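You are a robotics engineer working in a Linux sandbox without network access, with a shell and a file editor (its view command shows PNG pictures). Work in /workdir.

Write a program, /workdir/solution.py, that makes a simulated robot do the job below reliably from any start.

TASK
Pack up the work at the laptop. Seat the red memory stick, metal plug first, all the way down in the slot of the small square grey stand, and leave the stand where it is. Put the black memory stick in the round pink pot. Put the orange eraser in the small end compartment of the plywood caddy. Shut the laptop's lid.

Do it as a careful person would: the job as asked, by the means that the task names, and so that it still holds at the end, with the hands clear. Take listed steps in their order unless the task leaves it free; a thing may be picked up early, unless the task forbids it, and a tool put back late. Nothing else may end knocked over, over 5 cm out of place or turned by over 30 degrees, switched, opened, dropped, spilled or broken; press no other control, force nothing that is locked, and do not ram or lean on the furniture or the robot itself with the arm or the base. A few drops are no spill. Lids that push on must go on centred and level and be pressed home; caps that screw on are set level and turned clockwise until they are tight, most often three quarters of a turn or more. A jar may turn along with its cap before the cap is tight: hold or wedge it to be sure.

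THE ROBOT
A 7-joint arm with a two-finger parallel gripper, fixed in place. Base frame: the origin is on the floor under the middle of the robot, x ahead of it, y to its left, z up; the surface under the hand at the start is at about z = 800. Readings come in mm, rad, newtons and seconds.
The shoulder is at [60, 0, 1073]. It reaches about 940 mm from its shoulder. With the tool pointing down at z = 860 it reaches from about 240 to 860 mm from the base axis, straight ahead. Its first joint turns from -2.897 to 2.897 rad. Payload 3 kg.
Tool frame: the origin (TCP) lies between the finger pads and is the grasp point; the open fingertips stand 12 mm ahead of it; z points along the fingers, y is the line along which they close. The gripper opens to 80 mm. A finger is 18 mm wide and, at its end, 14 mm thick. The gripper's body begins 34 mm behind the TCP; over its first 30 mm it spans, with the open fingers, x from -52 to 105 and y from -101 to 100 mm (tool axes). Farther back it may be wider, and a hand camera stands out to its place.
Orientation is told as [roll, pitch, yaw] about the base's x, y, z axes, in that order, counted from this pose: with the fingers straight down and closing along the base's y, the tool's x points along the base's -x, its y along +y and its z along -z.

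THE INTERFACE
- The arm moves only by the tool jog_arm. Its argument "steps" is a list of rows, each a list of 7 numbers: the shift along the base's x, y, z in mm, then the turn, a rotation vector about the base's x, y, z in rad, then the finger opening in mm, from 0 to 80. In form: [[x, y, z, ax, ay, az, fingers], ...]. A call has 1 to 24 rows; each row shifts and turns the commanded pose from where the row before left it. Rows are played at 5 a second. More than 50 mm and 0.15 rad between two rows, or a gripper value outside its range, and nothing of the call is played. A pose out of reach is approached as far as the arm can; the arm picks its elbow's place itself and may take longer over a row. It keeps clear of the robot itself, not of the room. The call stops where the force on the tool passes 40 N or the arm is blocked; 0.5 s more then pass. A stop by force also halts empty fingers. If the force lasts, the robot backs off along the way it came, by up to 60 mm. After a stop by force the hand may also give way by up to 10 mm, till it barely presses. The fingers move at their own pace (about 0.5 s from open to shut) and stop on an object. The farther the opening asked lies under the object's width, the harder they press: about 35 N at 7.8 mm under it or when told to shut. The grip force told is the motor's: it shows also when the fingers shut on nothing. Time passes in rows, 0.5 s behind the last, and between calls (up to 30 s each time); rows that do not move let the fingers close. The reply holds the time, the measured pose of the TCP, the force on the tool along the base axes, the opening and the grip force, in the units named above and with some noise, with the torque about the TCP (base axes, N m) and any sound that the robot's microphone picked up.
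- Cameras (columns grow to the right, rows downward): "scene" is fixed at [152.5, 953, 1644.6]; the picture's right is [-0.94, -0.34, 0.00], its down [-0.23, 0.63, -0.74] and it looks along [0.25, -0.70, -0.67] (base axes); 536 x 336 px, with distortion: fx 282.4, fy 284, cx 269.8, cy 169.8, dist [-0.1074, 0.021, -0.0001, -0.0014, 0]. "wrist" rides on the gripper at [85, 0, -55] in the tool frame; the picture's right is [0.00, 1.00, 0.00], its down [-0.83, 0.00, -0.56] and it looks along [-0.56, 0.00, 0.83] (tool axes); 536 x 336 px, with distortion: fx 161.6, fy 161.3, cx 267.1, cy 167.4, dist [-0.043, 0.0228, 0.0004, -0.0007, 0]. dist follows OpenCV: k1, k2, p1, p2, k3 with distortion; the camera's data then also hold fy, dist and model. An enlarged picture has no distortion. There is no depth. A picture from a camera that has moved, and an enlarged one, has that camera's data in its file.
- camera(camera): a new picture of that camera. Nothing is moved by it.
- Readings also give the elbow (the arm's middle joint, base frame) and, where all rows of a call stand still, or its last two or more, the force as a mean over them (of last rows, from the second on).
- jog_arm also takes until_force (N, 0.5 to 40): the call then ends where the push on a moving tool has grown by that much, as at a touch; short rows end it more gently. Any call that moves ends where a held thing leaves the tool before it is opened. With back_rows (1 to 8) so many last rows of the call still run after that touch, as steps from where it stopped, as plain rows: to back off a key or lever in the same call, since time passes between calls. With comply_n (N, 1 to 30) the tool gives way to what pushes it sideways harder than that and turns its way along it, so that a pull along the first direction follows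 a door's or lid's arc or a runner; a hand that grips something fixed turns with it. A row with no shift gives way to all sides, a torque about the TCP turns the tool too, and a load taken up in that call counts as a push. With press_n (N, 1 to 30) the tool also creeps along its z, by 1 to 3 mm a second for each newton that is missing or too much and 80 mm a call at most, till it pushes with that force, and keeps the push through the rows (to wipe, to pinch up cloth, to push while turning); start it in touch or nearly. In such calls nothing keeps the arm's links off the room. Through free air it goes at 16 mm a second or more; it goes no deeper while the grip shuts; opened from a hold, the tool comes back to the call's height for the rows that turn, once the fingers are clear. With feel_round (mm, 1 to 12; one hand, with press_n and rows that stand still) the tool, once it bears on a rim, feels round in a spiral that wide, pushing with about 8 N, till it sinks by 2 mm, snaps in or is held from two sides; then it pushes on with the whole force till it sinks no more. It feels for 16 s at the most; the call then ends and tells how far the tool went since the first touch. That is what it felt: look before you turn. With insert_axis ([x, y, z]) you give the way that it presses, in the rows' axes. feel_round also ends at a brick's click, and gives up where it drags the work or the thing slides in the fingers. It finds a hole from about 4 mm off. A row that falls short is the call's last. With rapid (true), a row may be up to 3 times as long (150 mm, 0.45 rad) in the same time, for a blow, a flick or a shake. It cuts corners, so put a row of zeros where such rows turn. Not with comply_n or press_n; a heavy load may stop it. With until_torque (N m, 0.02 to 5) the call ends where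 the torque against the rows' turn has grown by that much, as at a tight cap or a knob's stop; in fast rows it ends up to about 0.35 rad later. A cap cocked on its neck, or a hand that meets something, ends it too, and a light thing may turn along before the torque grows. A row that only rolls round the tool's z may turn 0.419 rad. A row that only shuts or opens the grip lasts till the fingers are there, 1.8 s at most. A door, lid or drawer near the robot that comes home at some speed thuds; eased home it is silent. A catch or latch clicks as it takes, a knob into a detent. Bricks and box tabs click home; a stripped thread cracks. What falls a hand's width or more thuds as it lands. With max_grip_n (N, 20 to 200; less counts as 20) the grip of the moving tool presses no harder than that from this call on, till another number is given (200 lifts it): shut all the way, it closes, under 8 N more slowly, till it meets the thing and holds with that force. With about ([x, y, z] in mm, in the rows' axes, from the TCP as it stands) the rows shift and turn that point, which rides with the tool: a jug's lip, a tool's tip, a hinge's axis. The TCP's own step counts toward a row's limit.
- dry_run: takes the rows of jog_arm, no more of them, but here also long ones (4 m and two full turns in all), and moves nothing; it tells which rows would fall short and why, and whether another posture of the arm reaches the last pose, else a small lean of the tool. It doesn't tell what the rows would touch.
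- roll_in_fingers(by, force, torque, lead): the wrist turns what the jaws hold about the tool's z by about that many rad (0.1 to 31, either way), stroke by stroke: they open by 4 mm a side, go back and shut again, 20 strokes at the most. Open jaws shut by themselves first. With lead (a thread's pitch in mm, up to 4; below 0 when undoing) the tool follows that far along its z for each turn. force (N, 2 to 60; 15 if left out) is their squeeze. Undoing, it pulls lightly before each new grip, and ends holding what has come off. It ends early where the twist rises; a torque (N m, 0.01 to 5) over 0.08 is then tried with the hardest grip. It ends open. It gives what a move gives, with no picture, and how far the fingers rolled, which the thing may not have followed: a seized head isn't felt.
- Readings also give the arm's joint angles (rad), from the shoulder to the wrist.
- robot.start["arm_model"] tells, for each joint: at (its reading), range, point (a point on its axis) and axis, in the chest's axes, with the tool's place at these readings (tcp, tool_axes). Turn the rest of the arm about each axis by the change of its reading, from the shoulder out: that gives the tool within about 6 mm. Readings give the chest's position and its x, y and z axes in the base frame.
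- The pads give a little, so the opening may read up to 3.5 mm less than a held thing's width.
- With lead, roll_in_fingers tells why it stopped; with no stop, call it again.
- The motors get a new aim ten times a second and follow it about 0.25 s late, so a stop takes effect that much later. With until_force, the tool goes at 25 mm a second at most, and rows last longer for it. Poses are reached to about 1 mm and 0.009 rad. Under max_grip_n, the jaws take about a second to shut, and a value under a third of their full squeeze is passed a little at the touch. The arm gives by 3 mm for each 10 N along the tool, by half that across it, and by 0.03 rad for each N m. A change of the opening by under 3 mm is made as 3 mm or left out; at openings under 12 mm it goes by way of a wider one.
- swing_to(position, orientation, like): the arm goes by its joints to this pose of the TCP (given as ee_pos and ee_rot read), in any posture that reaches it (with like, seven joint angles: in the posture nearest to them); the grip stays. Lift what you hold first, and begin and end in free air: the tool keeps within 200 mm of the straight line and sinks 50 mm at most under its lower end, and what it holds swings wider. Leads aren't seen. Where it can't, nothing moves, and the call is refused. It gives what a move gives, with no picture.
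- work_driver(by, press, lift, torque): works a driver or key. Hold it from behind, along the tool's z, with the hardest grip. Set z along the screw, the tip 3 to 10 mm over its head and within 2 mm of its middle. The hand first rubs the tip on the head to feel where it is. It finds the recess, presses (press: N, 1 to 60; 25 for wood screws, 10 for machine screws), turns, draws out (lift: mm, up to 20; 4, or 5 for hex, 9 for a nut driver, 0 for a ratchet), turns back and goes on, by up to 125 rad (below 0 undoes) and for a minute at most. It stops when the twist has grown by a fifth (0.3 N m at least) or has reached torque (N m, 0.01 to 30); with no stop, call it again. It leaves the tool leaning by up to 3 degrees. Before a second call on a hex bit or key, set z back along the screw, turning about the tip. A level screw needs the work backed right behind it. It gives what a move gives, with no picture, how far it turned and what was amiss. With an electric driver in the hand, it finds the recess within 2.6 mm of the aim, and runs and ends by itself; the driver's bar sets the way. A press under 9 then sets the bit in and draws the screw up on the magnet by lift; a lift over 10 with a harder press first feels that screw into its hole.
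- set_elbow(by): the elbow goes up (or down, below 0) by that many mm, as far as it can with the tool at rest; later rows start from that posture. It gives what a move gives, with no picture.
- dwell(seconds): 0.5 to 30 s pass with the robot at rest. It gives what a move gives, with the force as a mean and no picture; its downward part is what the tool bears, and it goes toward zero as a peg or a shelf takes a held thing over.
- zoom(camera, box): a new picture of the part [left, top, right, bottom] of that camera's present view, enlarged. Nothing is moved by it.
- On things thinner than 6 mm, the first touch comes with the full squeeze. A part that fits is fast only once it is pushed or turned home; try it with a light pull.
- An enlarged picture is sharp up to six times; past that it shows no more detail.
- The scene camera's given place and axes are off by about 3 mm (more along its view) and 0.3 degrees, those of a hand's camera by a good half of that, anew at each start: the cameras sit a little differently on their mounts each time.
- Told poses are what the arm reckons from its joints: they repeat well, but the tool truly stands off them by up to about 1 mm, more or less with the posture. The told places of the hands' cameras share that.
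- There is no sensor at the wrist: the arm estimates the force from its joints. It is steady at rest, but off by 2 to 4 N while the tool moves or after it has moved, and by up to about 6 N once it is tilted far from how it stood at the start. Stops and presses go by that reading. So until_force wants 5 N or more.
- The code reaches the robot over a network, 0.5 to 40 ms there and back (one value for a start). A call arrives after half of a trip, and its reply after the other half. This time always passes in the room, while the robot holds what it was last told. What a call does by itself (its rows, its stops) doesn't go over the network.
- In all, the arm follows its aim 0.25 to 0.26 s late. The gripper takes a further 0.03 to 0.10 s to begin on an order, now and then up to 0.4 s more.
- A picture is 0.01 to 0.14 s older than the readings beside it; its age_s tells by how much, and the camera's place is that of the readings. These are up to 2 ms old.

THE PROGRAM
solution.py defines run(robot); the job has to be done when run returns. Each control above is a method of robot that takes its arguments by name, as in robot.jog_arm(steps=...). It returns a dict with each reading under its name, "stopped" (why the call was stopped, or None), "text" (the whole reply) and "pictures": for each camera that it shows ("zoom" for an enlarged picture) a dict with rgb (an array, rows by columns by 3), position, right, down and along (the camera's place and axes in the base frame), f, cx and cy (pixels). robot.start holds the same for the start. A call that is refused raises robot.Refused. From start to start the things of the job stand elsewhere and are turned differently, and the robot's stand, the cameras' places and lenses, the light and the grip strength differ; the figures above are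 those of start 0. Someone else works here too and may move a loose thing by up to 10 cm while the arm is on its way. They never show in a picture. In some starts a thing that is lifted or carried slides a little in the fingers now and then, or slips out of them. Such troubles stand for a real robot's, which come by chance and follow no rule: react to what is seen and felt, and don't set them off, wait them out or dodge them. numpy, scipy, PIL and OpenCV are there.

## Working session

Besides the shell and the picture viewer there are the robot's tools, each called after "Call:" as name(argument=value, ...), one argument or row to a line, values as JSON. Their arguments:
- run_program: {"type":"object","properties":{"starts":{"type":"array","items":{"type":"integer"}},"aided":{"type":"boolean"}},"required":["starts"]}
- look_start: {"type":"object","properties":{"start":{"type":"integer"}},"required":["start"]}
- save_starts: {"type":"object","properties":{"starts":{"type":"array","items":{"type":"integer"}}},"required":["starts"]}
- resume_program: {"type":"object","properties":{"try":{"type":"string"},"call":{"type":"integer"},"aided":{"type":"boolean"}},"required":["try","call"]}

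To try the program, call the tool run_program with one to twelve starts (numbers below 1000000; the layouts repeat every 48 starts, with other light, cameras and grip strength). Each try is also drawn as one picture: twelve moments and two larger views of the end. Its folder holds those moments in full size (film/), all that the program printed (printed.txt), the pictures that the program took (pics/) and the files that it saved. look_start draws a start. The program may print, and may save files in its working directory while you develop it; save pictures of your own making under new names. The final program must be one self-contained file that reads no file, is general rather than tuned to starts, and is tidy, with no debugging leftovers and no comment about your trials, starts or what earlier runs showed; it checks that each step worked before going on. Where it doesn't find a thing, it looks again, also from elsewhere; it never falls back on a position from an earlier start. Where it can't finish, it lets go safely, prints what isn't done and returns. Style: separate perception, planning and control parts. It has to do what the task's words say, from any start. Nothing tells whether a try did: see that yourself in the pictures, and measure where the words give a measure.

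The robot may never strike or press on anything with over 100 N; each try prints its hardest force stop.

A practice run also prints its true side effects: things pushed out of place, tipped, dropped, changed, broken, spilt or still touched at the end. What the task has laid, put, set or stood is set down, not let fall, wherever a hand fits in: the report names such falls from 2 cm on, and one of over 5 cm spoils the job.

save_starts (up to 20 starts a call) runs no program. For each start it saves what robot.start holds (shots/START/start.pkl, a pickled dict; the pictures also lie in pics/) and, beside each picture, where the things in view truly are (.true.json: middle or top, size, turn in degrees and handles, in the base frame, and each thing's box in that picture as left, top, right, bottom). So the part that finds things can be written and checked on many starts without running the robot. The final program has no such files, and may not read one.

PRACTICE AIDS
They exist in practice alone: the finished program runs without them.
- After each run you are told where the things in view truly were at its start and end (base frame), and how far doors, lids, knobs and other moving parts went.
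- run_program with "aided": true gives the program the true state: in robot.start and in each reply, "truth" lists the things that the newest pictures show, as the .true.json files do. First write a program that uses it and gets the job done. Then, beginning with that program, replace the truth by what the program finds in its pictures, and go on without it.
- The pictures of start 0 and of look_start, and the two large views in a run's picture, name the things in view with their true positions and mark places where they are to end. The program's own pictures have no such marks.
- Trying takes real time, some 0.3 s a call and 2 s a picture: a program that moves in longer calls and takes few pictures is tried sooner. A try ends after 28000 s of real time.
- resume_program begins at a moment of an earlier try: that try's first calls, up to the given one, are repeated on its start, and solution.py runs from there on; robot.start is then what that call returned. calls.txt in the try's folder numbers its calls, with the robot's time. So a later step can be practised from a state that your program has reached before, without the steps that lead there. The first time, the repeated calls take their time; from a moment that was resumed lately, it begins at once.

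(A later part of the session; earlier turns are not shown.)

```bash
cd /workdir && cat src/10_head.py src/20_robot.py src/30_things.py
```

```text
"""Pack up the work at the laptop.

The red memory stick is seated in its stand, the black one goes into the pot, the eraser
into the end compartment of the caddy, and the laptop's lid is shut.

Parts: geometry, the robot's model, perception, planning, control, and the job itself.
Lengths are in mm and angles in rad, in the robot's base frame unless a name says otherwise.
"""
from contextlib import suppress
from dataclasses import dataclass, field, replace
from functools import cached_property

import cv2
import numpy as np
from scipy import ndimage
from scipy.optimize import least_squares
from scipy.sparse.csgraph import dijkstra
from scipy.spatial.transform import Rotation

# ======================================================================================
# Geometry
# ======================================================================================

TABLE = 800.0
UP = np.array([0.0, 0.0, 1.0])
TOOL_DOWN = np.diag([-1.0, 1.0, -1.0])
rad = np.radians


def dot(a, b):
    return (a * b).sum(-1)


def norm(v):
    return np.linalg.norm(v, axis=-1)


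def unit(v):
    return v / norm(v)[..., None]


def wrap(angle, period=2 * np.pi):
    return (angle + period / 2) % period - period / 2


def turn(axis, angle):
    """Rotation matrix (or matrices) about an axis."""
    return Rotation.from_rotvec(np.asarray(angle, float)[..., None] * np.asarray(axis, float)).as_matrix()


def turn_x(angle):
    return turn([1, 0, 0], angle)


def turn_y(angle):
    return turn([0, 1, 0], angle)


def turn_z(angle):
    return turn([0, 0, 1], angle)


def rotvec(matrix):
    return Rotation.from_matrix(matrix).as_rotvec()


def heading(v):
    return np.arctan2(v[..., 1], v[..., 0])


def level(angle):
    """The level unit vector with this heading."""
    return np.stack([np.cos(angle), np.sin(angle), np.zeros_like(angle)], -1)


def grid(*axes):
    """Every combination of the given values, one flat array for each axis."""
    return [g.ravel() for g in np.meshgrid(*axes, indexing="ij")]


@dataclass
class Pose:
    """A place and its axes (columns of R); both may carry leading batch dimensions."""
    p: np.ndarray
    R: np.ndarray

    @staticmethod
    def flat(x, y, z, yaw):
        return Pose(np.array([x, y, z], float), turn_z(yaw))

    @property
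    def yaw(self):
        return heading(self.R[..., 0])

    def __matmul__(self, other):
        return Pose(self.p + (self.R @ other.p[..., None])[..., 0], self.R @ other.R)

    def __getitem__(self, index):
        return Pose(self.p[index], self.R[index])

    def inverse(self):
        back = np.swapaxes(self.R, -1, -2)
        return Pose(-(back @ self.p[..., None])[..., 0], back)

    def place(self, points):
        """Points of this frame in the parent frame."""
        points = np.asarray(points, float)
        if self.p.ndim == 1:
            return points @ self.R.T + self.p
        return points @ np.swapaxes(self.R, -1, -2) + self.p[..., None, :]

    def local(self, points):
        return (np.asarray(points, float) - self.p) @ self.R

    def shifted(self, by):
        return Pose(self.p + by, self.R)

    def towards(self, other, shares):
        """Poses on the straight way to another."""
        shares = np.asarray(shares, float)
        turns = turn(rotvec(other.R @ self.R.T), shares)
        return Pose(self.p + shares[:, None] * (other.p - self.p), turns @ self.R)

    def gap(self, other):
        """Distance and angle to another pose."""
        return norm(other.p - self.p), norm(rotvec(other.R @ self.R.T))


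@dataclass
class Box:
    pose: Pose
    half: np.ndarray

    @staticmethod
    def spanning(frame, low, high):
        low, high = np.array(low, float), np.array(high, float)
        return Box(Pose(frame.place((low + high) / 2), frame.R), (high - low) / 2)

    def distance(self, points):
        excess = np.abs(self.pose.local(points)) - self.half
        return norm(np.maximum(excess, 0)) + np.minimum(excess.max(-1), 0)

    def corners(self):
        return self.pose.place(np.stack(grid(*[[-1, 1]] * 3), -1) * self.half)


# ======================================================================================
# Models: the robot's kinematics and outline
# ======================================================================================

SHOULDER = np.array([60.0, 0.0, 1073.0])
UPPER_ARM, FOREARM, ELBOW_KINK, WRIST_OFFSET, TOOL_LENGTH = 316.0, 384.0, 82.5, 88.0, 207.0
JOINT_LOW = np.array([-2.862, -1.728, -2.862, 0.105, -2.862, -0.576, -3.648])
JOINT_HIGH = np.array([2.862, 1.728, 2.862, 3.037, 2.862, 3.124, 2.077])
FINGER_TIP, FINGER_HALF_WIDTH, WIDE_OPEN = 12.0, 9.0, 80.0
PAD_CORNER = (9.3, 10.0)      # y, from the pad's face, and z of the pad's outer corner at the fingertip
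CAMERA_IN_TOOL = Pose(np.array([85.0, 0.0, -55.0]),
                      np.array([[0.0, -0.827, -0.562], [1.0, 0.0, 0.0], [0.0, -0.562, 0.827]]))


def arm_frames(joints):
    """The tool's pose and the arm's axes and joint centres, for joint angles (..., 7)."""
    joints = np.moveaxis(np.asarray(joints, float), -1, 0)[..., None]
    c, s = np.cos(joints), np.sin(joints)
    shoulder_axis = np.concatenate([-s[0], c[0], 0 * s[0]], -1)
    upper = np.concatenate([c[0] * s[1], s[0] * s[1], c[1]], -1)
    elbow_axis = c[2] * shoulder_axis + s[2] * np.cross(upper, shoulder_axis)
    kink = np.cross(elbow_axis, upper)
    fore = c[3] * upper + s[3] * kink
    elbow = SHOULDER + UPPER_ARM * upper + ELBOW_KINK * kink
    wrist = elbow + FOREARM * fore - ELBOW_KINK * np.cross(elbow_axis, fore)
    wrist_axis = c[4] * elbow_axis + s[4] * np.cross(fore, elbow_axis)
    z = c[5] * fore + s[5] * np.cross(wrist_axis, fore)
    offset = np.cross(z, wrist_axis)
    x = -c[6] * offset - s[6] * np.cross(z, offset)
    tool = Pose(wrist + WRIST_OFFSET * offset + TOOL_LENGTH * z, np.stack([x, np.cross(z, x), z], -1))
    return tool, dict(elbow=elbow, elbow_axis=elbow_axis, fore=fore, wrist=wrist,
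                      wrist_axis=wrist_axis, offset=offset, z=z)


def postures(tool, last_joint):
    """Joint angles (N, M, 7) for N tool poses, four for each value of the last joint; NaN if none."""
    def angle_about(axis, start, end):
        return np.arctan2(dot(np.cross(start, end), axis), dot(start, end))

    x, y, z = (tool.R[:, None, :, k] for k in range(3))
    q7 = np.broadcast_to(last_joint, (len(tool.p), np.shape(last_joint)[-1]))
    offset = -np.cos(q7)[..., None] * x + np.sin(q7)[..., None] * y
    span = tool.p[:, None] - TOOL_LENGTH * z - WRIST_OFFSET * offset - SHOULDER
    a = 2 * (UPPER_ARM * FOREARM - ELBOW_KINK ** 2)
    b = 2 * ELBOW_KINK * (UPPER_ARM + FOREARM)
    rest = dot(span, span) - UPPER_ARM ** 2 - FOREARM ** 2 - 2 * ELBOW_KINK ** 2
    found = []
    with np.errstate(invalid="ignore", divide="ignore"):
        q4 = np.arctan2(b, a) + np.arccos(rest / np.hypot(a, b))
        c4, s4 = np.cos(q4)[..., None], np.sin(q4)[..., None]
        along = UPPER_ARM * c4 + ELBOW_KINK * s4 + FOREARM
        across = -UPPER_ARM * s4 + ELBOW_KINK * (c4 - 1)
        spread = np.arccos(along[..., 0] / np.hypot(dot(offset, span), dot(z, span)))
        for side in (1, -1):
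            q6 = wrap(np.arctan2(dot(offset, span), dot(z, span)) + side * spread - 1.3) + 1.3
            fore = np.cos(q6)[..., None] * z + np.sin(q6)[..., None] * offset
            normal = (span - along * fore) / across
            elbow_axis = np.cross(fore, normal)
            upper = c4 * fore - s4 * normal
            q5 = angle_about(fore, elbow_axis, np.cross(offset, z))
            for lean in (1, -1):
                q1 = heading(lean * upper)
                q2 = lean * np.arccos(np.clip(upper[..., 2], -1, 1))
                q3 = angle_about(upper, level(q1 + np.pi / 2), elbow_axis)
                found.append(np.stack([q1, q2, q3, q4, q5, q6, q7], -1))
    found = np.concatenate(found, 1)
    found[~((found > JOINT_LOW) & (found < JOINT_HIGH)).all(-1)] = np.nan
    return found


# Upright capsules (place, bottom, top, radius): the column, the shoulder, the mast and its head.
OWN_POSTS = (((60, 0), 740, 1073, 75), ((60, 0), 1073, 1073, 105), ((-165, 158), 740, 1500, 66),
             ((-135, 155), 1500, 1600, 125))


def _row(start, end, count, radius):
    return np.c_[np.linspace(start, end, count), np.full(count, radius)]


PALM_EDGE = (9.0, -32.5)      # x and z of the point beyond which the gripper's body blocks the camera's view
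HAND_SPHERES = np.vstack([
    _row((0, -82, -53), (0, 82, -53), 11, 20), _row((0, -75, -80), (0, 75, -80), 7, 27),
    _row((14, -94, -39), (14, 94, -39), 24, 5.5), _row((-14, -94, -39), (-14, 94, -39), 24, 5.5),
    _row((0, 50, -112), (0, 92, -104), 3, 13),                                    # cable
    _row((0, 0, -122), (0, 0, -250), 5, 46), _row((-14, -66, -128), (14, -66, -128), 2, 25),
    _row((32, 0, -94), (78, 0, -76), 6, 7),                                       # camera's stalk
    _row((91, -5, -65), (91, 5, -65), 2, 17),                                     # camera
    _row((-46, -11, -51), (-46, 11, -51), 4, 8), _row((-41, -6, -66), (-41, 6, -66), 2, 16)])


def finger_spheres(opening):
    """Spheres (x, y, z, radius) along both fingers, in the tool's frame."""
    one = np.array([(x, opening / 2 + y, z, r) for x in (-4, 4) for y, z, r in
                    ((5, 7, 5), (9, 7, 5), (7, -2, 7), (14, -12, 6), (18, -25, 8))])
    return np.vstack([one, one * [1, -1, 1, 1]])


def arm_spheres(joints):
    """Centres (..., K, 3) and radii (K) that cover the arm from its elbow to its wrist."""
    _, f = arm_frames(joints)
    wrist, fore, side = f["wrist"], f["fore"], f["wrist_axis"]
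    parts = [(wrist - 8 * side, 52), (wrist + 44 * f["offset"], 50), (wrist + 60 * side, 48),
             (wrist + 88 * f["offset"] - 38 * f["z"], 48),
             (wrist - 55 * fore + 80 * side, 40), (wrist - 105 * fore + 90 * side, 38),
             (wrist - 155 * fore + 68 * side, 45), (wrist - 205 * fore + 20 * side, 58),
             (wrist - 260 * fore, 58), (wrist - 320 * fore, 60),
             (f["elbow"] + 50 * f["elbow_axis"], 62), (f["elbow"] - 50 * f["elbow_axis"], 62)]
    return np.stack([c for c, _ in parts], -2), np.array([r for _, r in parts], float)


def self_clearance(centres, radii):
    """Least distance of spheres from the robot's own column, shoulder and mast."""
    least = np.inf
    for (x, y), low, high, radius in OWN_POSTS:
        along = centres[..., 2] - np.clip(centres[..., 2], low, high)
        least = np.minimum(least, np.sqrt((centres[..., 0] - x) ** 2 + (centres[..., 1] - y) ** 2 + along ** 2) - radius)
    return (least - radii).min(-1)


def shoulder_clearance(joints, centres, radii):
    """Least distance of spheres from the shoulder's housing, which turns with the first joint."""
    axis, offset = level(joints[..., :1] + np.pi / 2), centres - SHOULDER
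    along = np.clip(dot(offset, axis), -90, 90)
    return (norm(offset - along[..., None] * axis) - 64 - radii).min(-1)


# ======================================================================================
# Models: the things
# ======================================================================================

@dataclass(frozen=True)
class Shape:
    """A small thing to be carried. Its frame lies in the middle of its coloured part, x lengthwise."""
    name: str
    colour: str
    half: tuple          # half sizes of the coloured part
    rounding: float      # radius of that part's edges
    tip: tuple           # half width and half height of the end that sticks out of it
    ends: tuple          # x of the two ends of the whole thing
    holdable: tuple      # range of x over which the jaws may take it

    @property
    def middle(self):
        return np.array([sum(self.ends) / 2, 0.0, 0.0])

    def outline(self):
        """Points along the long edges, as spheres."""
        x, y, z = grid(np.linspace(*self.ends, 7), [-1, 1], [-1, 1])
        half = np.where((np.abs(x) > self.half[0] + 1)[:, None], self.tip, self.half[1:])
        return np.c_[x, y * half[:, 0], z * half[:, 1], np.zeros_like(x)]

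    def box(self, pose):
        _, y, z = self.half
        return Box.spanning(pose, (self.ends[0], -y, -z), (self.ends[1], y, z))


# A stick's x points to its plug, the eraser's to its bare end.
RED_STICK = Shape("red stick", "red", (15.5, 8.0, 4.0), 1.8, (6.0, 2.25), (-22.5, 27.5), (-15.5, 15.5))
BLACK_STICK = replace(RED_STICK, name="black stick", colour="black")
ERASER = Shape("eraser", "orange", (19.0, 11.0, 6.0), 0.5, (10.7, 5.7), (-20.5, 41.5), (-20.5, 41.5))
SHAPES = {shape.name: shape for shape in (RED_STICK, BLACK_STICK, ERASER)}
PLUG_LENGTH, HOLE_FROM_TIP, HOLE_APART = 12.0, 4.8, 6.0
FLAT, ON_EDGE, PLUG_DOWN = np.eye(3), turn_x(np.pi / 2), turn_y(np.pi / 2)

# The stand's frame lies in the mouth of its slot, x along the slot.
STAND_HALF, STAND_HEIGHT, SLOT_HALF = (25.0, 20.0), 16.0, (6.35, 2.55)
# The pot's and the caddy's frames lie on the table; the caddy's x points to its small end compartment.
POT_HEIGHT, POT_RADIUS, POT_MOUTH, POT_FLOOR = 45.0, 27.0, 20.0, 3.0
POT_PROFILE = ((20.0, 0.0), (26.0, 22.0), (23.0, 45.0))      # radius and height
CADDY_HALF, CADDY_HEIGHT, CADDY_WALL, CADDY_FLOOR = (150.0, 68.5), 66.0, 3.0, 4.0
CADDY_DIVIDERS = (6.0, 60.0, 81.0)
COMPARTMENT = ((82.5, -65.5), (147.0, 65.5))
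# The laptop's frame lies in the middle of its hinge, x towards its back.
LAPTOP_HALF_WIDTH, LAPTOP_DEPTH, HINGE_HEIGHT, LID_BACK = 155.0, 218.0, 12.0, 4.0
SCREEN = (211.0, 150.0, 2.0)      # length, half width and height of the glass in the lid's frame
# The bench's frame lies on its back edge, x into the wall.
# What hangs on the wall is given room by the height at which it is seen (from, to, room up to, depth):
# hooks, then brackets, then shelves.
WALL_BANDS = ((110, 290, 290, 66), (290, 345, 345, 100), (345, 395, 395, 180), (395, 450, 900, 255))


def is_upright(pose):
    return abs(pose.R[2, 0]) > 0.9


def lid_frame(laptop, angle):
    """x runs from the hinge to the lid's free edge, z out of the screen."""
    return laptop @ Pose(np.zeros(np.shape(angle) + (3,)), turn_y(np.pi + angle))


def seated_stick(stand, turned=0.0):
    turned = np.asarray(turned, float)
    place = np.broadcast_to([0, 0, RED_STICK.ends[1] - PLUG_LENGTH], turned.shape + (3,))
    return stand @ Pose(place, turn_z(turned + np.pi / 2) @ PLUG_DOWN)


def stand_box(stand):
    return Box.spanning(stand, (-STAND_HALF[0], -STAND_HALF[1], -STAND_HEIGHT), (*STAND_HALF, 0))


def laptop_base_box(laptop):
    return Box.spanning(laptop, (-LAPTOP_DEPTH, -LAPTOP_HALF_WIDTH, -HINGE_HEIGHT), (4, LAPTOP_HALF_WIDTH, -2))


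def caddy_boxes(caddy):
    """The walls of the end compartment, the rest as a block, and the pliers and the coil that stand in it."""
    (x0, _), (x1, y1) = COMPARTMENT
    length, width = CADDY_HALF
    spans = [((-length, -width, 0), (x0, width, CADDY_HEIGHT)),
             ((x1, -width, 0), (length, width, CADDY_HEIGHT)),
             ((x0, y1, 0), (x1, width, CADDY_HEIGHT)), ((x0, -width, 0), (x1, -y1, CADDY_HEIGHT)),
             ((7, -width, 0), (61, -47, 120))]
    spans += [((60, -half, 0), (79, half, top)) for half, top in ((20, 128), (35, 124), (48, 116), (62, 104))]
    return [Box.spanning(caddy, *span) for span in spans]


def pot_boxes(pot):
    """The pot's wall as eight staves."""
    return [Box.spanning(pot @ Pose.flat(0, 0, 0, a), (POT_MOUTH, -11, 0), (POT_RADIUS, 11, POT_HEIGHT))
            for a in np.arange(8) * np.pi / 4]


@dataclass
class FloorPlan:
    """Maps of the bench top that tell for each cell how far it lies from something."""
    origin: np.ndarray
    cell: float
    to_covered: np.ndarray      # from anything but bare wood
    layers: list                # (from clutter of a kind, the height of that kind's top), the lowest kind first

    def read(self, layer, points):
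        index = np.rint((points[..., :2] - self.origin) / self.cell).astype(int)
        index = np.clip(index, 0, np.array(layer.shape) - 1)
        return layer[index[..., 0], index[..., 1]]


@dataclass
class Scene:
    """Where things are thought to be, by name; a thing in the hand or not yet found has no entry."""
    poses: dict = field(default_factory=dict)
    leads: dict = field(default_factory=dict)      # for each loose thing the points at which to look for it first
    lid_angle: float = rad(100)
    plan: FloorPlan = None
    wall_fittings: list = field(default_factory=list)
    barred: list = field(default_factory=list)      # postures to which the arm would not or could not swing

    def put(self, name, pose):
        self.poses[name], self.leads[name] = pose, [pose.p]

    def obstacles(self, without=()):
        known = {name: pose for name, pose in self.poses.items() if name not in without}
        boxes = [shape.box(known[name]) for name, shape in SHAPES.items() if name in known]
        if "stand" in known:
            boxes.append(stand_box(known["stand"]))
        if "pot" in known:
            boxes += pot_boxes(known["pot"])
        if "caddy" in known:
            boxes += caddy_boxes(known["caddy"])
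        if "laptop" in known:
            boxes.append(laptop_base_box(known["laptop"]))
            if "lid" not in without:
                boxes.append(Box.spanning(lid_frame(known["laptop"], self.lid_angle),
                                          (0, -LAPTOP_HALF_WIDTH, -LID_BACK), (LAPTOP_DEPTH, LAPTOP_HALF_WIDTH, 3)))
        if "bench" in known:
            boxes.append(Box.spanning(known["bench"], (0, -3000, -500), (500, 3000, 1500)))
        return boxes + self.wall_fittings

    def support_heights(self, point):
        """Heights of the surfaces on which a thing near this point may rest."""
        tops = [TABLE]
        for name, outline in (("stand", stand_box), ("laptop", laptop_base_box)):
            if name in self.poses:
                box = outline(self.poses[name])
                if box.distance(np.r_[point[:2], box.pose.p[2]]) < 8:
                    tops.append(box.pose.p[2] + box.half[2])
        return tops
```

```bash
cd /workdir && cat src/40_view.py src/41_fit.py src/42_room.py
```

```text
# ======================================================================================
# Perception: pictures
# ======================================================================================

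def read_image(image, pixels):
    places = np.clip(pixels, -9, 9999).astype(np.float32).reshape(-1, pixels.shape[-2], 2)
    values = cv2.remap(np.asarray(image, np.float32), places, None, cv2.INTER_LINEAR)
    return values.reshape(pixels.shape[:-1] + image.shape[2:])


@dataclass
class Lens:
    focal: np.ndarray
    centre: np.ndarray
    distortion: tuple
    size: tuple

    @staticmethod
    def of(picture):
        rows, columns, _ = picture["rgb"].shape
        return Lens(np.array([picture["f"], picture.get("fy", picture["f"])], float),
                    np.array([picture["cx"], picture["cy"]], float),
                    tuple(picture.get("dist", (0, 0))[:2]), (columns, rows))

    def _stretch(self, slopes):
        k1, k2 = self.distortion
        r2 = np.minimum(dot(slopes, slopes), 6.0)[..., None]
        return 1 + k1 * r2 + k2 * r2 ** 2

    def pixels(self, points):
        """Where points of the camera's frame show; far outside the picture for those behind it."""
        slopes = points[..., :2] / np.maximum(points[..., 2:], 1e-3)
        return self.centre + self.focal * slopes * self._stretch(slopes)

    def rays(self, pixels):
        slopes = seen = (np.asarray(pixels, float) - self.centre) / self.focal
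        for _ in range(12 if any(self.distortion) else 0):
            slopes = seen / self._stretch(slopes)
        return np.concatenate([slopes, np.ones_like(slopes[..., :1])], -1)

    def all_pixels(self):
        return np.stack(np.meshgrid(*map(np.arange, self.size)), -1)

    def shows(self, pixels, margin=0):
        return ((pixels >= margin) & (pixels <= np.array(self.size) - 1 - margin)).all(-1)

    def window(self, point, radius):
        """The part of the picture to enlarge so that it shows this much round a point of the camera's frame."""
        around = self.pixels(point + radius * np.vstack([np.eye(3), -np.eye(3)]))
        size = np.array(self.size, float)
        extent = size * np.clip((np.ptp(around, axis=0) / size).max(), 1 / 6, 1)
        corner = np.clip(around.mean(0) - extent / 2, 0, size - extent)
        return np.r_[corner, corner + extent]


class View:
    """One picture with its camera. For the hand's camera, give the fingers' opening and the camera's offset."""

    def __init__(self, picture, opening=None, offset=(0, 0, 0)):
        self.rgb = picture["rgb"]
        self.lens = Lens.of(picture)
        axes = np.array([picture[k] for k in ("right", "down", "along")], float).T
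        stated = Pose(np.array(picture["position"], float), Rotation.from_matrix(axes).as_matrix())
        self.tool, self.opening = stated @ CAMERA_IN_TOOL.inverse(), opening
        self.camera = stated.shifted(self.tool.R @ offset)

    def pixels(self, points):
        return self.lens.pixels(self.camera.local(points))

    def shows(self, points, margin=0):
        return self.lens.shows(self.pixels(points), margin)

    def on_level(self, pixels, height):
        """The points at this height that these pixels show."""
        rays = self.lens.rays(pixels) @ self.camera.R.T
        return self.camera.p + rays * ((height - self.camera.p[2]) / np.minimum(rays[..., 2], -0.02))[..., None]

    def scale(self, point):
        """Pixels for each mm at this point."""
        return self.lens.focal[0] / max(self.camera.local(point)[2], 1.0)

    def sample(self, image, points):
        """The values of an image of this view's size where these points show; 0 where they don't."""
        return read_image(image, self.pixels(points))

    def fill(self, *point_sets):
        """The pixels within the outline of each convex set of points."""
        mask = np.zeros(self.rgb.shape[:2], np.uint8)
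        for points in point_sets:
            cv2.fillConvexPoly(mask, cv2.convexHull(np.clip(self.pixels(points), -3000, 3000).astype(np.int32)), 1)
        return mask > 0

    @cached_property
    def unblocked(self):
        """The pixels that don't show the hand."""
        if self.opening is None:
            return np.ones(self.rgb.shape[:2], bool)
        parts = [((-10.5, 10.5), (-1.5, 16), (-9, 13)), ((-11.5, 11.5), (6, 24), (-22, -7)),
                 ((-12, 12), (9, 29), (-36, -18))]
        corners = [np.stack(grid(x, side * (self.opening / 2 + np.array(y)), z), -1) for x, y, z in parts for side in (1, -1)]
        fingers = self.fill(*map(self.tool.place, corners))
        rays = self.lens.rays(self.lens.all_pixels()) @ CAMERA_IN_TOOL.R.T
        palm = PALM_EDGE - CAMERA_IN_TOOL.p[::2]
        return ~fingers & (rays[..., 0] * palm[1] > rays[..., 2] * palm[0])

    @cached_property
    def tint(self):
        """For each pixel its redness, blueness and lightness, as logarithms, counted from the bench's wood."""
        red, green, blue = np.moveaxis(np.log(cv2.GaussianBlur(self.rgb.astype(np.float32), (0, 0), 0.6) + 6), -1, 0)
        tint = np.stack([red - green, blue - green, (red + green + blue) / 3], -1)
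        lit, wood = tint[::2, ::2][tint[::2, ::2, 2] > 3.7], np.array(USUAL_WOOD)
        for radius in (0.2, 0.16, 0.12, 0.1, 0.08, 0.08):
            alike = lit[norm(lit[:, :2] - wood[:2]) < radius]
            if len(alike) > 400:
                wood = np.median(alike, 0)
        return (tint - wood).astype(np.float32)

    def coloured(self, colour):
        return COLOURS[colour](*np.moveaxis(self.tint, -1, 0)) & self.unblocked

    @cached_property
    def bare_wood(self):
        """Wood, without the thin seams between other colours that only look like it."""
        return ndimage.binary_opening(self.coloured("wood"), np.ones((4, 4)))

    @cached_property
    def contrast(self):
        """How sharply the colour changes at each pixel, from 0 to 1."""
        slopes = np.array(np.gradient(self.tint * TINT_WEIGHTS, axis=(0, 1)))
        return np.minimum(np.sqrt((slopes ** 2).sum((0, 3))) / 0.12, 1) * self.unblocked


USUAL_WOOD, TINT_WEIGHTS = (0.16, -0.31, 4.9), np.array([2.0, 2.0, 1.0], np.float32)
COLOURS = {
    "wood": lambda red, blue, light: (np.abs(red) < 0.13) & (np.abs(blue) < 0.15) & (light > -0.9),
    "plywood": lambda red, blue, light: (np.abs(red - 0.05) < 0.17) & (blue < -0.22) & (light > -1.7),
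    "grey": lambda red, blue, light: (np.abs(red + 0.2) < 0.15) & (np.abs(blue - 0.33) < 0.18) & (light > -0.75),
    "wall": lambda red, blue, light: (np.abs(red + 0.25) < 0.22) & (np.abs(blue - 0.38) < 0.26) & (light > -0.6),
    "dull": lambda red, blue, light: (np.abs(red + 0.2) < 0.25) & (np.abs(blue - 0.33) < 0.3),
    "dark": lambda red, blue, light: light < -0.85,
    "black": lambda red, blue, light: (light < -1.0) & (red < 0.1) & (blue > -0.05),
    "red": lambda red, blue, light: (red > 0.42) & (blue > -0.2) & (blue < 0.35 + 0.1 * red),
    "orange": lambda red, blue, light: (red > 0.22) & (blue < -0.15) & (light > -1.0),
    "pink": lambda red, blue, light: (red > 0.15) & (blue > 0.35),
}


# ======================================================================================
# Perception: fitting models to pictures
# ======================================================================================

DIRECTIONS = level(np.arange(36) * np.pi / 18)[:, :2]


@dataclass
class Silhouette:
    """A patch of one colour, told by how far it reaches in each direction of the picture."""
    view: View
    middle: np.ndarray
    reach: np.ndarray
    cut_off: np.ndarray     # the directions in which the hand or the picture's edge may hide its end

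    def misfit(self, points, radius):
        """By how many mm the outline of spheres round these points passes the patch in each direction."""
        reach = (self.view.pixels(points) @ DIRECTIONS.T).max(0)
        excess = (reach - self.reach) / self.view.scale(points.mean(0)) + radius
        return np.where(self.cut_off, np.minimum(excess, 0.1 * excess), excess)

    def fit(self, points, radius, attitude, height, yaws, tolerance):
        """The best place and yaw for a convex body in this attitude at this height, and its misfit in mm."""
        def pose(values):
            return Pose(np.r_[values[:2], height], turn_z(values[2]) @ attitude)

        def residuals(values):
            return np.r_[self.misfit(pose(values).place(points), radius + values[3]), values[3]]

        lift = attitude[2] @ points.mean(0)
        guesses = [np.r_[self.view.on_level(self.middle, height + lift)[:2], yaw, 0] for yaw in yaws]
        best = least_squares(residuals, min(guesses, key=lambda values: np.abs(residuals(values)).sum()),
                             loss="soft_l1", f_scale=tolerance / 2, x_scale=[1, 1, 0.05, 1], max_nfev=30)
        return pose(best.x), np.abs(best.fun).mean()


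def disc(diameter):
    return cv2.getStructuringElement(cv2.MORPH_ELLIPSE, (2 * int(diameter / 2) + 1,) * 2)


def silhouettes(view, mask, point, within, grain, least_area, gap=1.0):
    """The patches of a mask near a point, the nearest first. Gaps are bridged and details finer than the grain
    are dropped; all sizes are in mm."""
    scale = view.scale(point)
    bridged = ndimage.binary_fill_holes(cv2.morphologyEx(mask.astype(np.uint8), cv2.MORPH_CLOSE, disc(gap * scale)))
    solid = cv2.morphologyEx(bridged.astype(np.uint8), cv2.MORPH_OPEN, disc(grain * scale))
    _, labels, stats, middles = cv2.connectedComponentsWithStats(solid)
    away = norm(middles - view.pixels(point)) / scale
    open_view = ndimage.binary_erosion(view.unblocked, iterations=2 + int(grain * scale / 2))
    for k in np.argsort(away):
        if k > 0 and away[k] < within and stats[k, cv2.CC_STAT_AREA] > least_area * scale ** 2:
            pixels = np.argwhere(labels == k)[:, ::-1]
            reaches = pixels @ DIRECTIONS.T
            hidden = ~open_view[pixels[:, 1], pixels[:, 0]]
            cut_off = (reaches[hidden] > reaches.max(0) - scale * grain).any(0)
            yield Silhouette(view, middles[k], reaches.max(0) + 0.5, cut_off)


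def match_pattern(views, pattern, middle, reach, yaws, cell):
    """The level pose near a point at which a pattern fits best, and its score. Each patch of the pattern is
    (name of a colour or "contrast", weight, (x from, x to), (y from, y to))."""
    images = {name: [view.contrast if name == "contrast" else view.coloured(name) for view in views]
              for name in {patch[0] for patch in pattern}}
    steps, border = int(reach / cell), int(np.abs([patch[2:] for patch in pattern]).max() / cell) + 2
    axis = cell * np.arange(-steps - border, steps + border + 1)
    local = np.stack(np.meshgrid(axis, axis, [0.0], indexing="ij"), -1)[:, :, 0]
    inner, best = np.arange(border, border + 2 * steps + 1), (None, -np.inf)
    for yaw in yaws:
        frame = Pose(middle, turn_z(yaw))
        pixels = [view.pixels(frame.place(local)) for view in views]
        seen = np.maximum(sum(read_image(view.unblocked, p) for view, p in zip(views, pixels)), 1)
        sums = {name: cv2.integral(sum(map(read_image, layers, pixels)) / seen) for name, layers in images.items()}
        score = 0
        for name, weight, *spans in pattern:
            (x0, x1), (y0, y1) = np.rint(np.array(spans) / cell).astype(int) + [0, 1]
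            strips = sums[name][inner + x1] - sums[name][inner + x0]
            score = score + weight * (strips[:, inner + y1] - strips[:, inner + y0]) / ((x1 - x0) * (y1 - y0))
        if score.max() > best[1]:
            best = Pose(frame.place(local[border:-border, border:-border][score == score.max()][0]), frame.R), score.max()
    return best


def fit_edges(view, edges_of, values, slack, widths, usable):
    """Adjusts values so that the straight edges (N, 2, 3) that they give lie on edges of the picture, which are
    sought within each of the widths (pixels) in turn. Also tells what share of the edges in sight was found."""
    shares, start = np.linspace(0.12, 0.88, 12)[:, None, None], np.array(values, float)
    usable = ndimage.binary_erosion(usable, iterations=2)

    def along_edges(values, ahead=0.0):
        edges = edges_of(values)
        return view.pixels(edges[:, 0] + (shares + ahead) * (edges[:, 1] - edges[:, 0])).reshape(-1, 2)

    for width in widths:
        pixels = along_edges(values)
        along = unit(along_edges(values, 0.01) - pixels)
        across, offsets = along[:, ::-1] * [1, -1], np.arange(-width - 1, width + 1.1, 0.5)
        probes = pixels[:, None] + offsets[:, None] * across[:, None]
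        colours = sum(read_image(view.tint, probes + k * along[:, None]) for k in (-2, 0, 2)) / 3
        blend = np.exp(colours[..., 2:])
        blend = np.concatenate([colours[..., :2] * blend * 2, blend], -1) / blend.mean(1, keepdims=True)
        change = norm(blend[:, 2:] - blend[:, :-2]) * (read_image(usable, probes[:, 1:-1]) > 0.99)
        peak = (change * np.exp(-0.5 * (offsets[1:-1] / width) ** 2)).argmax(1)
        around = change * (np.abs(offsets[1:-1] - offsets[1:-1][peak, None]) <= 1.5)
        weights = np.maximum(around - 0.5 * around.max(1, keepdims=True), 0) + 1e-9
        targets = pixels + (weights @ offsets[1:-1] / weights.sum(1))[:, None] * across
        in_sight = read_image(usable, pixels[None])[0] > 0.99
        found = in_sight & (around.max(1) > 0.04)

        def residuals(values):
            return np.r_[dot(along_edges(values) - targets, across)[found], (values - start) / slack]

        result = least_squares(residuals, values, loss="cauchy", f_scale=0.4 + width / 8, x_scale=slack, max_nfev=25)
        values = result.x
    return values, (np.abs(result.fun[:found.sum()]) < 1.5).sum() / max(in_sight.sum(), len(found) / 3)


def rectangle_edges(x_span, y_span, z):
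    corners = np.array([(x_span[i], y_span[j], z) for i, j in ((0, 0), (1, 0), (1, 1), (0, 1))], float)
    return np.stack([corners, np.roll(corners, -1, 0)], 1)


def camera_offset(view):
    """How far the hand's camera sits from its stated place, in the tool's axes. It is told by the corner
    on each fingertip where the dark pad meets the white finger."""
    ys, zs = PAD_CORNER[0] + np.arange(-9, 9, 0.1), PAD_CORNER[1] + np.arange(-12, 9, 0.1)
    y, z = np.meshgrid(view.opening / 2 + ys, zs, indexing="ij")
    stated, seen = [], []
    for side in (1, -1):
        face = view.sample(view.rgb.mean(-1), view.tool.place(np.stack([0 * y + FINGER_HALF_WIDTH, side * y, z], -1)))
        step = ndimage.gaussian_filter(face, (8, 2), order=(1, 0))
        profile = step[:, 20:80].mean(1) / (60 + np.roll(face[:, 20:80].mean(1), 15))
        k = profile.argmax()
        k += step[max(k - 15, 0):k + 16, 20:80].mean(1).argmax() - min(k, 15)
        past_tip = np.flatnonzero(step[k, 50:] < 0.5 * np.median(step[k, 20:80]))
        if not len(past_tip):
            return np.zeros(3)
        stated.append([FINGER_HALF_WIDTH, side * (view.opening / 2 + PAD_CORNER[0]), PAD_CORNER[1]])
        seen.append([FINGER_HALF_WIDTH, side * y[k, 0], zs[50 + past_tip[0]]])
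    targets = view.pixels(view.tool.place(seen))
    offset = least_squares(lambda shift: (view.pixels(view.tool.place(stated - shift)) - targets).ravel(), np.zeros(3)).x
    return offset if norm(offset) < 7 else np.zeros(3)


# ======================================================================================
# Perception: the bench, its clutter and the wall
# ======================================================================================

MAP_CELL = 4.0
MAP_AXIS = np.arange(-1200, 1200, MAP_CELL)
MAP_POINTS = np.stack(np.meshgrid(MAP_AXIS, MAP_AXIS, [TABLE], indexing="ij"), -1)[:, :, 0]


def wood_borders(view):
    """Points where the bench's wood ends at something grey, and the heading from the wood to the grey."""
    wood, grey = (cv2.GaussianBlur(view.sample(mask, MAP_POINTS), (0, 0), 2.5)
                  for mask in (view.bare_wood, view.coloured("grey")))
    slope = np.stack(np.gradient(grey - wood), -1)
    border = (np.abs(grey - wood) < 0.3) & (grey + wood > 0.7) & (norm(slope) > 0.08)
    outward = unit(slope[border])
    to_middle = -((grey - wood)[border] / norm(slope[border]))[:, None] * outward
    return MAP_POINTS[border][:, :2] + MAP_CELL * to_middle, heading(outward)


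def border_lengths(points, headings, angle, offsets):
    """How much border faces this way at each of these distances from the base."""
    facing = np.abs(wrap(headings - angle)) < rad(14)
    counts, _ = np.histogram(points[facing] @ level(angle)[:2], len(offsets), (offsets[0], offsets[-1]))
    return ndimage.uniform_filter1d(counts.astype(float), 3)


def find_bench(views):
    """The bench's frame, from its front edge and from the farthest long border beyond it, which is the wall's."""
    points, headings = map(np.concatenate, zip(*map(wood_borders, views)))
    angles, near, far = rad(np.arange(0.0, 360.0)), np.arange(-480, -80, 5.0), np.arange(650, 1200, 5.0)
    front = np.array([border_lengths(points, headings, a + np.pi, near) for a in angles])
    k, j = np.unravel_index(front.argmax(), front.shape)
    back = np.max([border_lengths(points, headings, angles[k] + a, far) for a in rad([-1, 0, 1])], 0)
    if front.max() < 10 or back.max() < 5:
        return None
    lines = np.array([-near[j], far[np.flatnonzero(back > 0.5 * back.max())[-1]], angles[k]])
    parallel = np.abs(wrap(headings - angles[k], np.pi)) < rad(14)
    points, side = points[parallel], (np.cos(headings - angles[k])[parallel] > 0).astype(int)
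    for width in (12, 5):
        lines = least_squares(lambda v: points @ level(v[2])[:2] - v[side], lines, loss="arctan", f_scale=width,
                              x_scale=[1, 1, 0.002]).x
    return Pose(lines[1] * level(lines[2]) + TABLE * UP, turn_z(lines[2]))


def background(view, scene):
    """The pixels that show bare bench, bare wall, or a thing whose outline is known."""
    known = [Box(box.pose, box.half + 8).corners() for box in scene.obstacles(without=["bench"])]
    past_bench = scene.poses["bench"].local(view.on_level(view.lens.all_pixels(), TABLE))[..., 0] > -15
    bare_wall = ndimage.binary_erosion(view.coloured("wall")) & past_bench
    return (view.bare_wood | bare_wall | view.fill(*known)) & view.unblocked


def shown_in_any(views, masks, points):
    return np.any([view.sample(mask, points) > 0.5 for view, mask in zip(views, masks)], 0)


def distance_to(cells):
    return MAP_CELL * np.minimum(cv2.distanceTransform((~cells).astype(np.uint8), cv2.DIST_L2, 5), len(cells))


def wider_than(cells, width):
    """The parts of a map's patches that are at least this wide."""
    return cells & (distance_to(distance_to(~cells) > width / 2) < 0.75 * width)


def map_bench(views, scene):
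    """A floor plan. Wide dull patches are flat sheets and what else lies about is low, but for bulky things
    and those that line the wall: they count as tall as far up as they hide the background."""
    behind = [background(view, scene) for view in views]
    from_wall = -scene.poses["bench"].local(MAP_POINTS)[..., 0]
    bare = shown_in_any(views, [view.bare_wood for view in views], MAP_POINTS)
    dull = shown_in_any(views, [view.coloured("dull") for view in views], MAP_POINTS) & ~bare
    sheets = wider_than(ndimage.binary_fill_holes(dull), 130)
    standing = ~shown_in_any(views, behind, MAP_POINTS) & (from_wall > 0) & (from_wall < np.percentile(from_wall[bare], 98))
    kinds = [(wider_than(standing & ~sheets, 24), 40)]
    for height, top, width, depth in ((40, 110, 8, 230), (130, 280, 16, 230), (280, 600, 160, np.inf)):
        standing &= ~shown_in_any(views, behind, MAP_POINTS + height * UP)
        kinds.append((wider_than(standing & (from_wall < depth), width), top))
    return FloorPlan(MAP_POINTS[0, 0, :2], MAP_CELL, distance_to(wider_than(~bare, 8)),
                     [(distance_to(cells), TABLE + top) for cells, top in kinds])


def map_wall(views, scene):
    """Boxes round all that hangs on the wall, and before the parts of it that no view shows."""
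    bench, behind, boxes = scene.poses["bench"], [background(view, scene) for view in views], []
    along = np.arange(-1000, 1000, MAP_CELL)
    for low, high, top, depth in WALL_BANDS:
        heights = np.arange(low, high, MAP_CELL)
        points = bench.place(np.stack(np.meshgrid([0.0], along, heights, indexing="ij"), -1)[0])
        covered = wider_than(~shown_in_any(views, behind, points), 8)
        stretches, _ = ndimage.label(ndimage.maximum_filter1d(covered.any(1), 7))
        for (span,) in ndimage.find_objects(stretches):
            rows = heights[covered[span].any(0)]
            boxes.append(Box.spanning(bench, (-depth, along[span][0] + 8, rows[0]),
                                      (0, along[span][-1] - 8, min(rows[-1] + MAP_CELL, top) if top == high else top)))
    return boxes
```

```bash
cd /workdir && cat src/43_things.py
```

```text
# ======================================================================================
# Perception: the things
# ======================================================================================

# For each loose thing its colour, the height at which it is sought, and the sides of a square that this
# colour fills and of one that it leaves nearly empty.
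SPOT_MARKS = {"red stick": ("red", 5, 12, 50), "black stick": ("black", 5, 12, 50), "eraser": ("orange", 9, 16, 60),
              "pot": ("pink", 25, 32, 110), "stand": ("grey", 12, 32, 72), "caddy": ("plywood", 45, 110, 380)}
# For each colour the finest detail, the least area and the widest gap of a patch.
PATCH_SIZES = {"red": (1.5, 60, 1), "black": (2.5, 60, 1), "orange": (2.5, 60, 1), "pink": (2, 400, 6),
               "plywood": (9, 9000, 30)}
HALF_TURN_OF_YAWS = np.arange(12) * np.pi / 12


def likely_spots(views, name, bench, count=3):
    """Points on the bench where these views show a patch that could be the named thing, the likeliest first."""
    colour, height, inner, outer = SPOT_MARKS[name]
    points, score = MAP_POINTS + height * UP, 0

    def share(cells, side):
        return ndimage.uniform_filter(cells, 2 * int(side / MAP_CELL / 2) + 1)

    def around(cells):
        return (1.4 ** 2 * share(cells, 1.4 * outer) - share(cells, outer)) / (1.4 ** 2 - 1)

    for view in views:
        pixels = view.pixels(points)
        own, wood = read_image(view.coloured(colour), pixels), read_image(view.bare_wood, pixels)
        filled = share(own, inner)
        score = np.maximum(score, (filled - around(own) + 0.5 * around(wood) + 0.2 * share(own, 1.6 * inner)) * (filled > 0.35))
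    from_wall = -bench.local(points)[..., 0]
    score[(from_wall < 0) | (from_wall > bench.p[:2] @ bench.R[:2, 0] - 150) | (norm(points - SHOULDER) > 1100)] = 0
    spots = []
    while len(spots) < count and score.max() > 0.6:
        spots.append(points[score == score.max()][0])
        score[norm(points - spots[-1]) < outer / 2] = 0
    return spots


def patches(view, colour, near, within):
    """The silhouettes of one colour near a point; black ones without the shadows round them."""
    mask = view.coloured(colour)
    first = next(silhouettes(view, mask, near, within, 4.0, 60), None) if colour == "black" else None
    if first:
        core = view.fill(view.on_level(first.middle, near[2]) + 5 * np.vstack([np.eye(3), -np.eye(3)])) & mask
        if core.any():
            _, blue, light = np.median(view.tint[core], 0)
            mask &= (view.tint[..., 2] < 0.72 * light) & (view.tint[..., 1] > 0.55 * blue)
    return silhouettes(view, mask, near, within, *PATCH_SIZES[colour])


def coloured_outline(name):
    """Points of the thing's own frame that span its coloured part, and the radius that goes round them."""
    if name == "pot":
        return np.vstack([radius * level(np.arange(32) * np.pi / 16) + height * UP for radius, height in POT_PROFILE]), 0.0
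    if name == "caddy":
        return np.stack(grid([-1, 1], [-1, 1], [0, 1]), -1) * (*CADDY_HALF, CADDY_HEIGHT), 0.0
    shape = SHAPES[name]
    return np.stack(grid(*[[-1, 1]] * 3), -1) * (np.array(shape.half) - shape.rounding), shape.rounding


def is_still_at(view, name, pose):
    """Whether the picture shows a loose thing where it is thought to be."""
    if name == "stand":
        seen = fit_stand(view, pose, view.unblocked & ~view.coloured("red"))
        return seen is not None and pose.gap(seen)[0] < 4 and pose.gap(seen)[1] < rad(4)
    points, radius = coloured_outline(name)
    points, slack = pose.place(points), {"pot": 2.2, "caddy": 7.0}.get(name, 3.0)
    found = patches(view, SPOT_MARKS[name][0], points.mean(0), 30 + np.ptp(points, axis=0).max() / 2)
    return any(np.abs(patch.misfit(points, radius)).mean() < slack for patch in found)


def find_loose(view, name, near, within, scene):
    """The pose of a loose thing that lies within so many mm of a point, or None."""
    if name in SHAPES:
        return find_carried(view, SHAPES[name], near, within, scene)
    return {"pot": find_pot, "caddy": find_caddy, "stand": find_stand}[name](view, near, within)


# ----- the sticks and the eraser -----

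def end_evidence(view, shape, pose):
    """How clearly something sticks out of the coloured part at its +x end, and how clearly it has a plug's holes."""
    up, side = (2, 1) if abs(pose.R[2, 2]) > 0.7 else (1, 2)
    top = np.eye(3)[up] * np.sign(pose.R[2, up]) * shape.tip[up - 1]

    def colours(xs, offsets):
        x, offset = grid(xs, offsets)
        points = pose.place(top + x[:, None] * [1, 0, 0] + offset[:, None] * np.eye(3)[side])
        return view.sample(view.tint * TINT_WEIGHTS, points).reshape(len(xs), len(offsets), 3)

    half = shape.tip[side - 1]
    xs = np.r_[np.linspace(shape.half[0] + 3, shape.half[0] + 4, 2), np.linspace(shape.ends[1] - 3, shape.ends[1] - 1.5, 4)]
    on, beside = np.median(colours(xs, np.linspace(-0.5, 0.5, 5) * half), 1), colours(xs, [-half - 6, half + 6])
    evidence = np.median(np.minimum(norm(on[:, None] - beside).min(1), 1))
    if shape is not ERASER and up == 2:
        light = colours(shape.ends[1] - HOLE_FROM_TIP + np.arange(-1.5, 1.6, 0.5), [-HOLE_APART / 2, 0, HOLE_APART / 2])[..., 2]
        evidence += np.clip((light[:, 1] - light[:, ::2].max(1)).max(), 0, 0.6)
    return evidence


def find_carried(view, shape, near, within, scene):
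    """The pose of a stick or the eraser that rests within so many mm of a point, or None."""
    rests = [(FLAT, shape.half[2], 0.0), (ON_EDGE, shape.half[1], 0.1)]
    if shape is not ERASER:
        rests.append((PLUG_DOWN, shape.ends[1], 0.1))
    for patch in patches(view, shape.colour, near, within):
        fits = []
        for top in scene.support_heights(view.on_level(patch.middle, TABLE + 12)):
            for attitude, height, doubt in rests:
                pose, misfit = patch.fit(*coloured_outline(shape.name), attitude, top + height, HALF_TURN_OF_YAWS, 0.6)
                fits.append((misfit + doubt + 0.1 * (top > TABLE), pose))
        misfit, pose = min(fits, key=lambda fit: fit[0])
        if misfit > 0.7 + 0.6 / view.scale(pose.p) or patch.cut_off.mean() > 0.5:
            continue
        if is_upright(pose):
            return pose
        either_way = [pose, Pose(pose.p, turn_z(np.pi) @ pose.R)]
        evidence = [end_evidence(view, shape, way) for way in either_way]
        if max(evidence) > 0.15:
            return either_way[np.argmax(evidence)]
    return None


# ----- the pot and the caddy -----

def find_pot(view, near, within):
    for patch in patches(view, "pink", near, within):
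        pose, misfit = patch.fit(*coloured_outline("pot"), FLAT, TABLE, [0.0], 2.0)
        if misfit < 2.0 and patch.cut_off.mean() < 0.5:
            return pose
    return None


def find_caddy(view, near, within):
    """The caddy's pose. The black lead that stands beside the small end compartment tells its ends apart."""
    for patch in patches(view, "plywood", near, within):
        pose, misfit = patch.fit(*coloured_outline("caddy"), FLAT, TABLE, HALF_TURN_OF_YAWS, 3.0)
        if misfit > 4.5 or patch.cut_off.mean() > 0.45:
            continue
        either_way = [pose, pose @ Pose.flat(0, 0, 0, np.pi)]
        angle, aside = grid(np.linspace(0.35, np.pi - 0.35, 15), np.linspace(-8, 8, 9))
        arch = np.c_[69 + aside, 54 * np.cos(angle), CADDY_HEIGHT + 54 * np.sin(angle)]
        darkness = [view.sample(view.coloured("black"), way.place(arch)).reshape(15, 9).max(1).mean() for way in either_way]
        return either_way[np.argmax(darkness)]
    return None


def area_through(view, opening, mask):
    """How many square mm of a mask show through an opening."""
    return (view.fill(opening) & mask).sum() / view.scale(opening.mean(0)) ** 2


def stick_in_pot(view, pot):
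    """An empty pot is pink all through; a stick in it shows as black and bare metal."""
    mouth = pot.place(POT_MOUTH * level(np.arange(16) * np.pi / 8) + POT_HEIGHT * UP)
    return area_through(view, mouth, view.coloured("dull")) > 15


def eraser_in_caddy(view, caddy):
    """The eraser shows by its orange sleeve or, standing on end, by its white rubber alone."""
    (x0, y0), (x1, y1) = COMPARTMENT
    mouth = caddy.place(rectangle_edges((x0, x1), (y0, y1), CADDY_HEIGHT)[:, 0])
    return area_through(view, mouth, view.coloured("orange") | view.coloured("wall")) > 50


# ----- the stand -----

def seen_block_edges(frame, x_span, y_span, height, camera):
    """The edges that outline a block whose top lies in this frame: those of its foot on the sides that show."""
    edges = rectangle_edges(x_span, y_span, 0)
    outward = np.cross(edges[:, 1] - edges[:, 0], UP)
    edges[dot(outward, frame.local(camera) - edges[:, 0]) > 0, :, 2] = -height
    return edges


def fit_stand(view, guess, usable, free_height=False):
    """The stand's pose, refined on those of its edges that lie in usable pixels, or None."""
    (x, y), (slot_x, slot_y) = STAND_HALF, SLOT_HALF
    edges = np.vstack([seen_block_edges(guess, (-x, x), (-y, y), STAND_HEIGHT, view.camera.p),
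                       rectangle_edges((-slot_x, slot_x), (-slot_y, slot_y), 0)])
    values, share = fit_edges(view, lambda values: Pose.flat(*values).place(edges), np.r_[guess.p, guess.yaw],
                              np.array([10, 10, 5 if free_height else 0.01, 0.3]),
                              np.maximum(view.scale(guess.p) * np.array([2.5, 1.2, 0.5]), 2), usable)
    return Pose.flat(*values) if share > 0.65 else None


def find_stand(view, near, within):
    """The stand with its slot empty: an even grey square with sharp edges and a dark middle."""
    x, y = STAND_HALF
    pattern = [("grey", 1.0, (2 - x, x - 2), (2 - y, y - 2)), ("contrast", -1.5, (4 - x, x - 4), (4 - y, y - 4)),
               ("dark", 1.0, (-5, 5), (-1, 1)), ("dark", -1.0, (-12, 12), (-9, 9))]
    for sign in (1, -1):
        pattern += [("contrast", 0.3, (sign * x, sign * x), (-y, y)), ("contrast", 0.3, (-x, x), (sign * y, sign * y))]
    top = np.r_[near[:2], TABLE + STAND_HEIGHT]
    guess, score = match_pattern([view], pattern, top, within, np.arange(30) * np.pi / 30, 1.0)
    return fit_stand(view, guess, view.unblocked) if score > 1.7 else None


def beside_stick(view, stick):
    """The pixels that show neither the hand nor the red stick in about this pose."""
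    tip = np.stack(grid([0, RED_STICK.ends[1] + 0.3], [-7.2, 7.2], [-2.6, 2.6]), -1)
    body = np.stack(grid([RED_STICK.ends[0], RED_STICK.half[0]], [-9.5, 9.5], [-5, 5]), -1)
    return view.unblocked & ~view.fill(stick.place(tip), stick.place(body))


def find_plug(view, tip):
    """Where the tip of a downward plug is, told by its two holes, or None. Its height and its direction are
    those of the pose expected, whose x lies along the plug's width."""
    holes_at = tip.R @ [0, np.sign(tip.local(view.camera.p)[1]) * RED_STICK.tip[1], HOLE_FROM_TIP]
    x, z = np.meshgrid(*[np.arange(-10, 10.01, 0.1)] * 2, indexing="ij")
    face = tip.place(np.stack([x, 0 * x, z], -1)) + holes_at
    light = view.sample(np.log(view.rgb.mean(-1) + 10), face)
    square = ndimage.uniform_filter(light, 13)
    darker = np.min([np.roll(square, (i, j), (0, 1)) for i, j in ((19, 0), (-19, 0), (0, 20), (0, -20))], 0) - square
    apart = int(10 * HOLE_APART)
    pair = np.minimum(darker[:-apart], darker[apart:])[20:-20, 25:-25]
    if pair.max() < 0.12:
        return None
    first, holes = np.add(np.unravel_index(pair.argmax(), pair.shape), (20, 25)), []
    for i, j in (first, first + (apart, 0)):
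        part = np.s_[i - 17:i + 18, j - 17:j + 18]
        weights = np.maximum(square[i, j] + 0.6 * darker[i, j] - light[part], 0)
        holes.append(weights.ravel() @ face[part].reshape(-1, 3) / weights.sum())
    return view.on_level(view.pixels(np.mean(holes, 0)), tip.p[2] + HOLE_FROM_TIP) - holes_at


def sight_plug(view, stand, in_tool):
    """For a held stick whose plug rests on the stand: the stand's pose and that of the plug's tip, or None."""
    stick = view.tool @ in_tool
    stick = stick.shifted((stand.p - stick.place([RED_STICK.ends[1], 0, 0])) * UP)
    stand = fit_stand(view, stand, beside_stick(view, stick), free_height=True)
    if stand is None:
        return None
    tip = Pose.flat(*stick.place([RED_STICK.ends[1], 0, 0])[:2], stand.p[2], heading(stick.R[:, 1]))
    seen = find_plug(view, tip)
    return stand, tip if seen is None else Pose(seen, tip.R)


def plug_depth(view, stand):
    """How deep the plug of a red stick that stands over the slot reaches into it, told by the lower end of
    its body; None if none stands there. The camera has to face the stick's broad side."""
    stand = fit_stand(view, stand, beside_stick(view, seated_stick(stand).shifted(5 * UP)), free_height=True)
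    if stand is None:
        return None
    heights = np.arange(-2, 45, 0.1)
    x, z = np.meshgrid([-6.6, -6.1, -5.6, 5.6, 6.1, 6.6], heights)
    face = stand.place(np.stack([x, 0 * x + 3.3 * np.sign(stand.local(view.camera.p)[1]), z], -1))
    red, hidden = (view.sample(mask, face).mean(1) > 0.4 for mask in (view.coloured("red"), ~view.unblocked))
    foot = heights[red.argmax()]
    upper_end = (heights > foot + 25) & (heights < foot + 29)
    return PLUG_LENGTH - foot if red.any() and (red | hidden)[upper_end].any() else None


# ----- the laptop -----

def spot_laptop(views, bench):
    """The open laptop, roughly: a grey palm rest before a dark keyboard, on wood. None if it doesn't show."""
    y, front = LAPTOP_HALF_WIDTH, -LAPTOP_DEPTH
    pattern = [("grey", 1.0, (front + 5, front + 85), (10 - y, y - 10)), ("black", 1.0, (front + 105, -25), (25 - y, y - 25)),
               ("wood", 0.5, (front - 35, front - 10), (-y, y)), ("wood", 0.25, (front, -60), (y + 10, y + 30)),
               ("wood", 0.25, (front, -60), (-y - 30, -y - 10))]
    middle = bench.place([-350, 0, HINGE_HEIGHT])
    pose, score = match_pattern(views, pattern, middle, 800, bench.yaw + rad(np.arange(-45, 46, 5)), 10.0)
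    return pose if score > 2.2 else None


def fit_laptop(view, guess):
    """The laptop's pose, refined on the edges of its base, or None."""
    edges = seen_block_edges(guess.shifted(-2 * UP), (-LAPTOP_DEPTH, 0), (-LAPTOP_HALF_WIDTH, LAPTOP_HALF_WIDTH),
                             HINGE_HEIGHT - 2, view.camera.p)[[0, 2, 3]] - 2 * UP

    def pose(values):
        return Pose.flat(*values[:2], guess.p[2], values[2])

    values, share = fit_edges(view, lambda values: pose(values).place(edges), np.r_[guess.p[:2], guess.yaw],
                              np.array([30, 30, 0.2]), np.maximum(view.scale(guess.p) * np.array([20, 10, 5, 3]), 2),
                              view.unblocked)
    return pose(values) if share > 0.5 else None


def find_lid_angle(view, laptop):
    """The angle at which the lid's side towards the camera fits best: the dark screen or the grey back."""
    edges_seen, shares = cv2.GaussianBlur(view.contrast, (0, 0), 1.0), np.linspace(0.05, 0.95, 12)
    screen, back = view.coloured("dark"), view.coloured("grey")

    def score(angle):
        lid = lid_frame(laptop, angle)
        colour, (length, half_width, z) = (screen, SCREEN) if lid.local(view.camera.p)[2] > 0 else (
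            back, (LAPTOP_DEPTH, LAPTOP_HALF_WIDTH, -LID_BACK))
        edges = rectangle_edges((20, length), (-half_width, half_width), z)[:3]
        outline = lid.place(edges[:, 0] + shares[:, None, None] * (edges[:, 1] - edges[:, 0]))
        face = lid.place(np.stack(grid(shares * length, (2 * shares - 1) * half_width, [z]), -1))
        return view.sample(edges_seen, outline).mean() + view.sample(colour, face).mean()

    return max(rad(np.arange(0, 131.0)), key=score)
```

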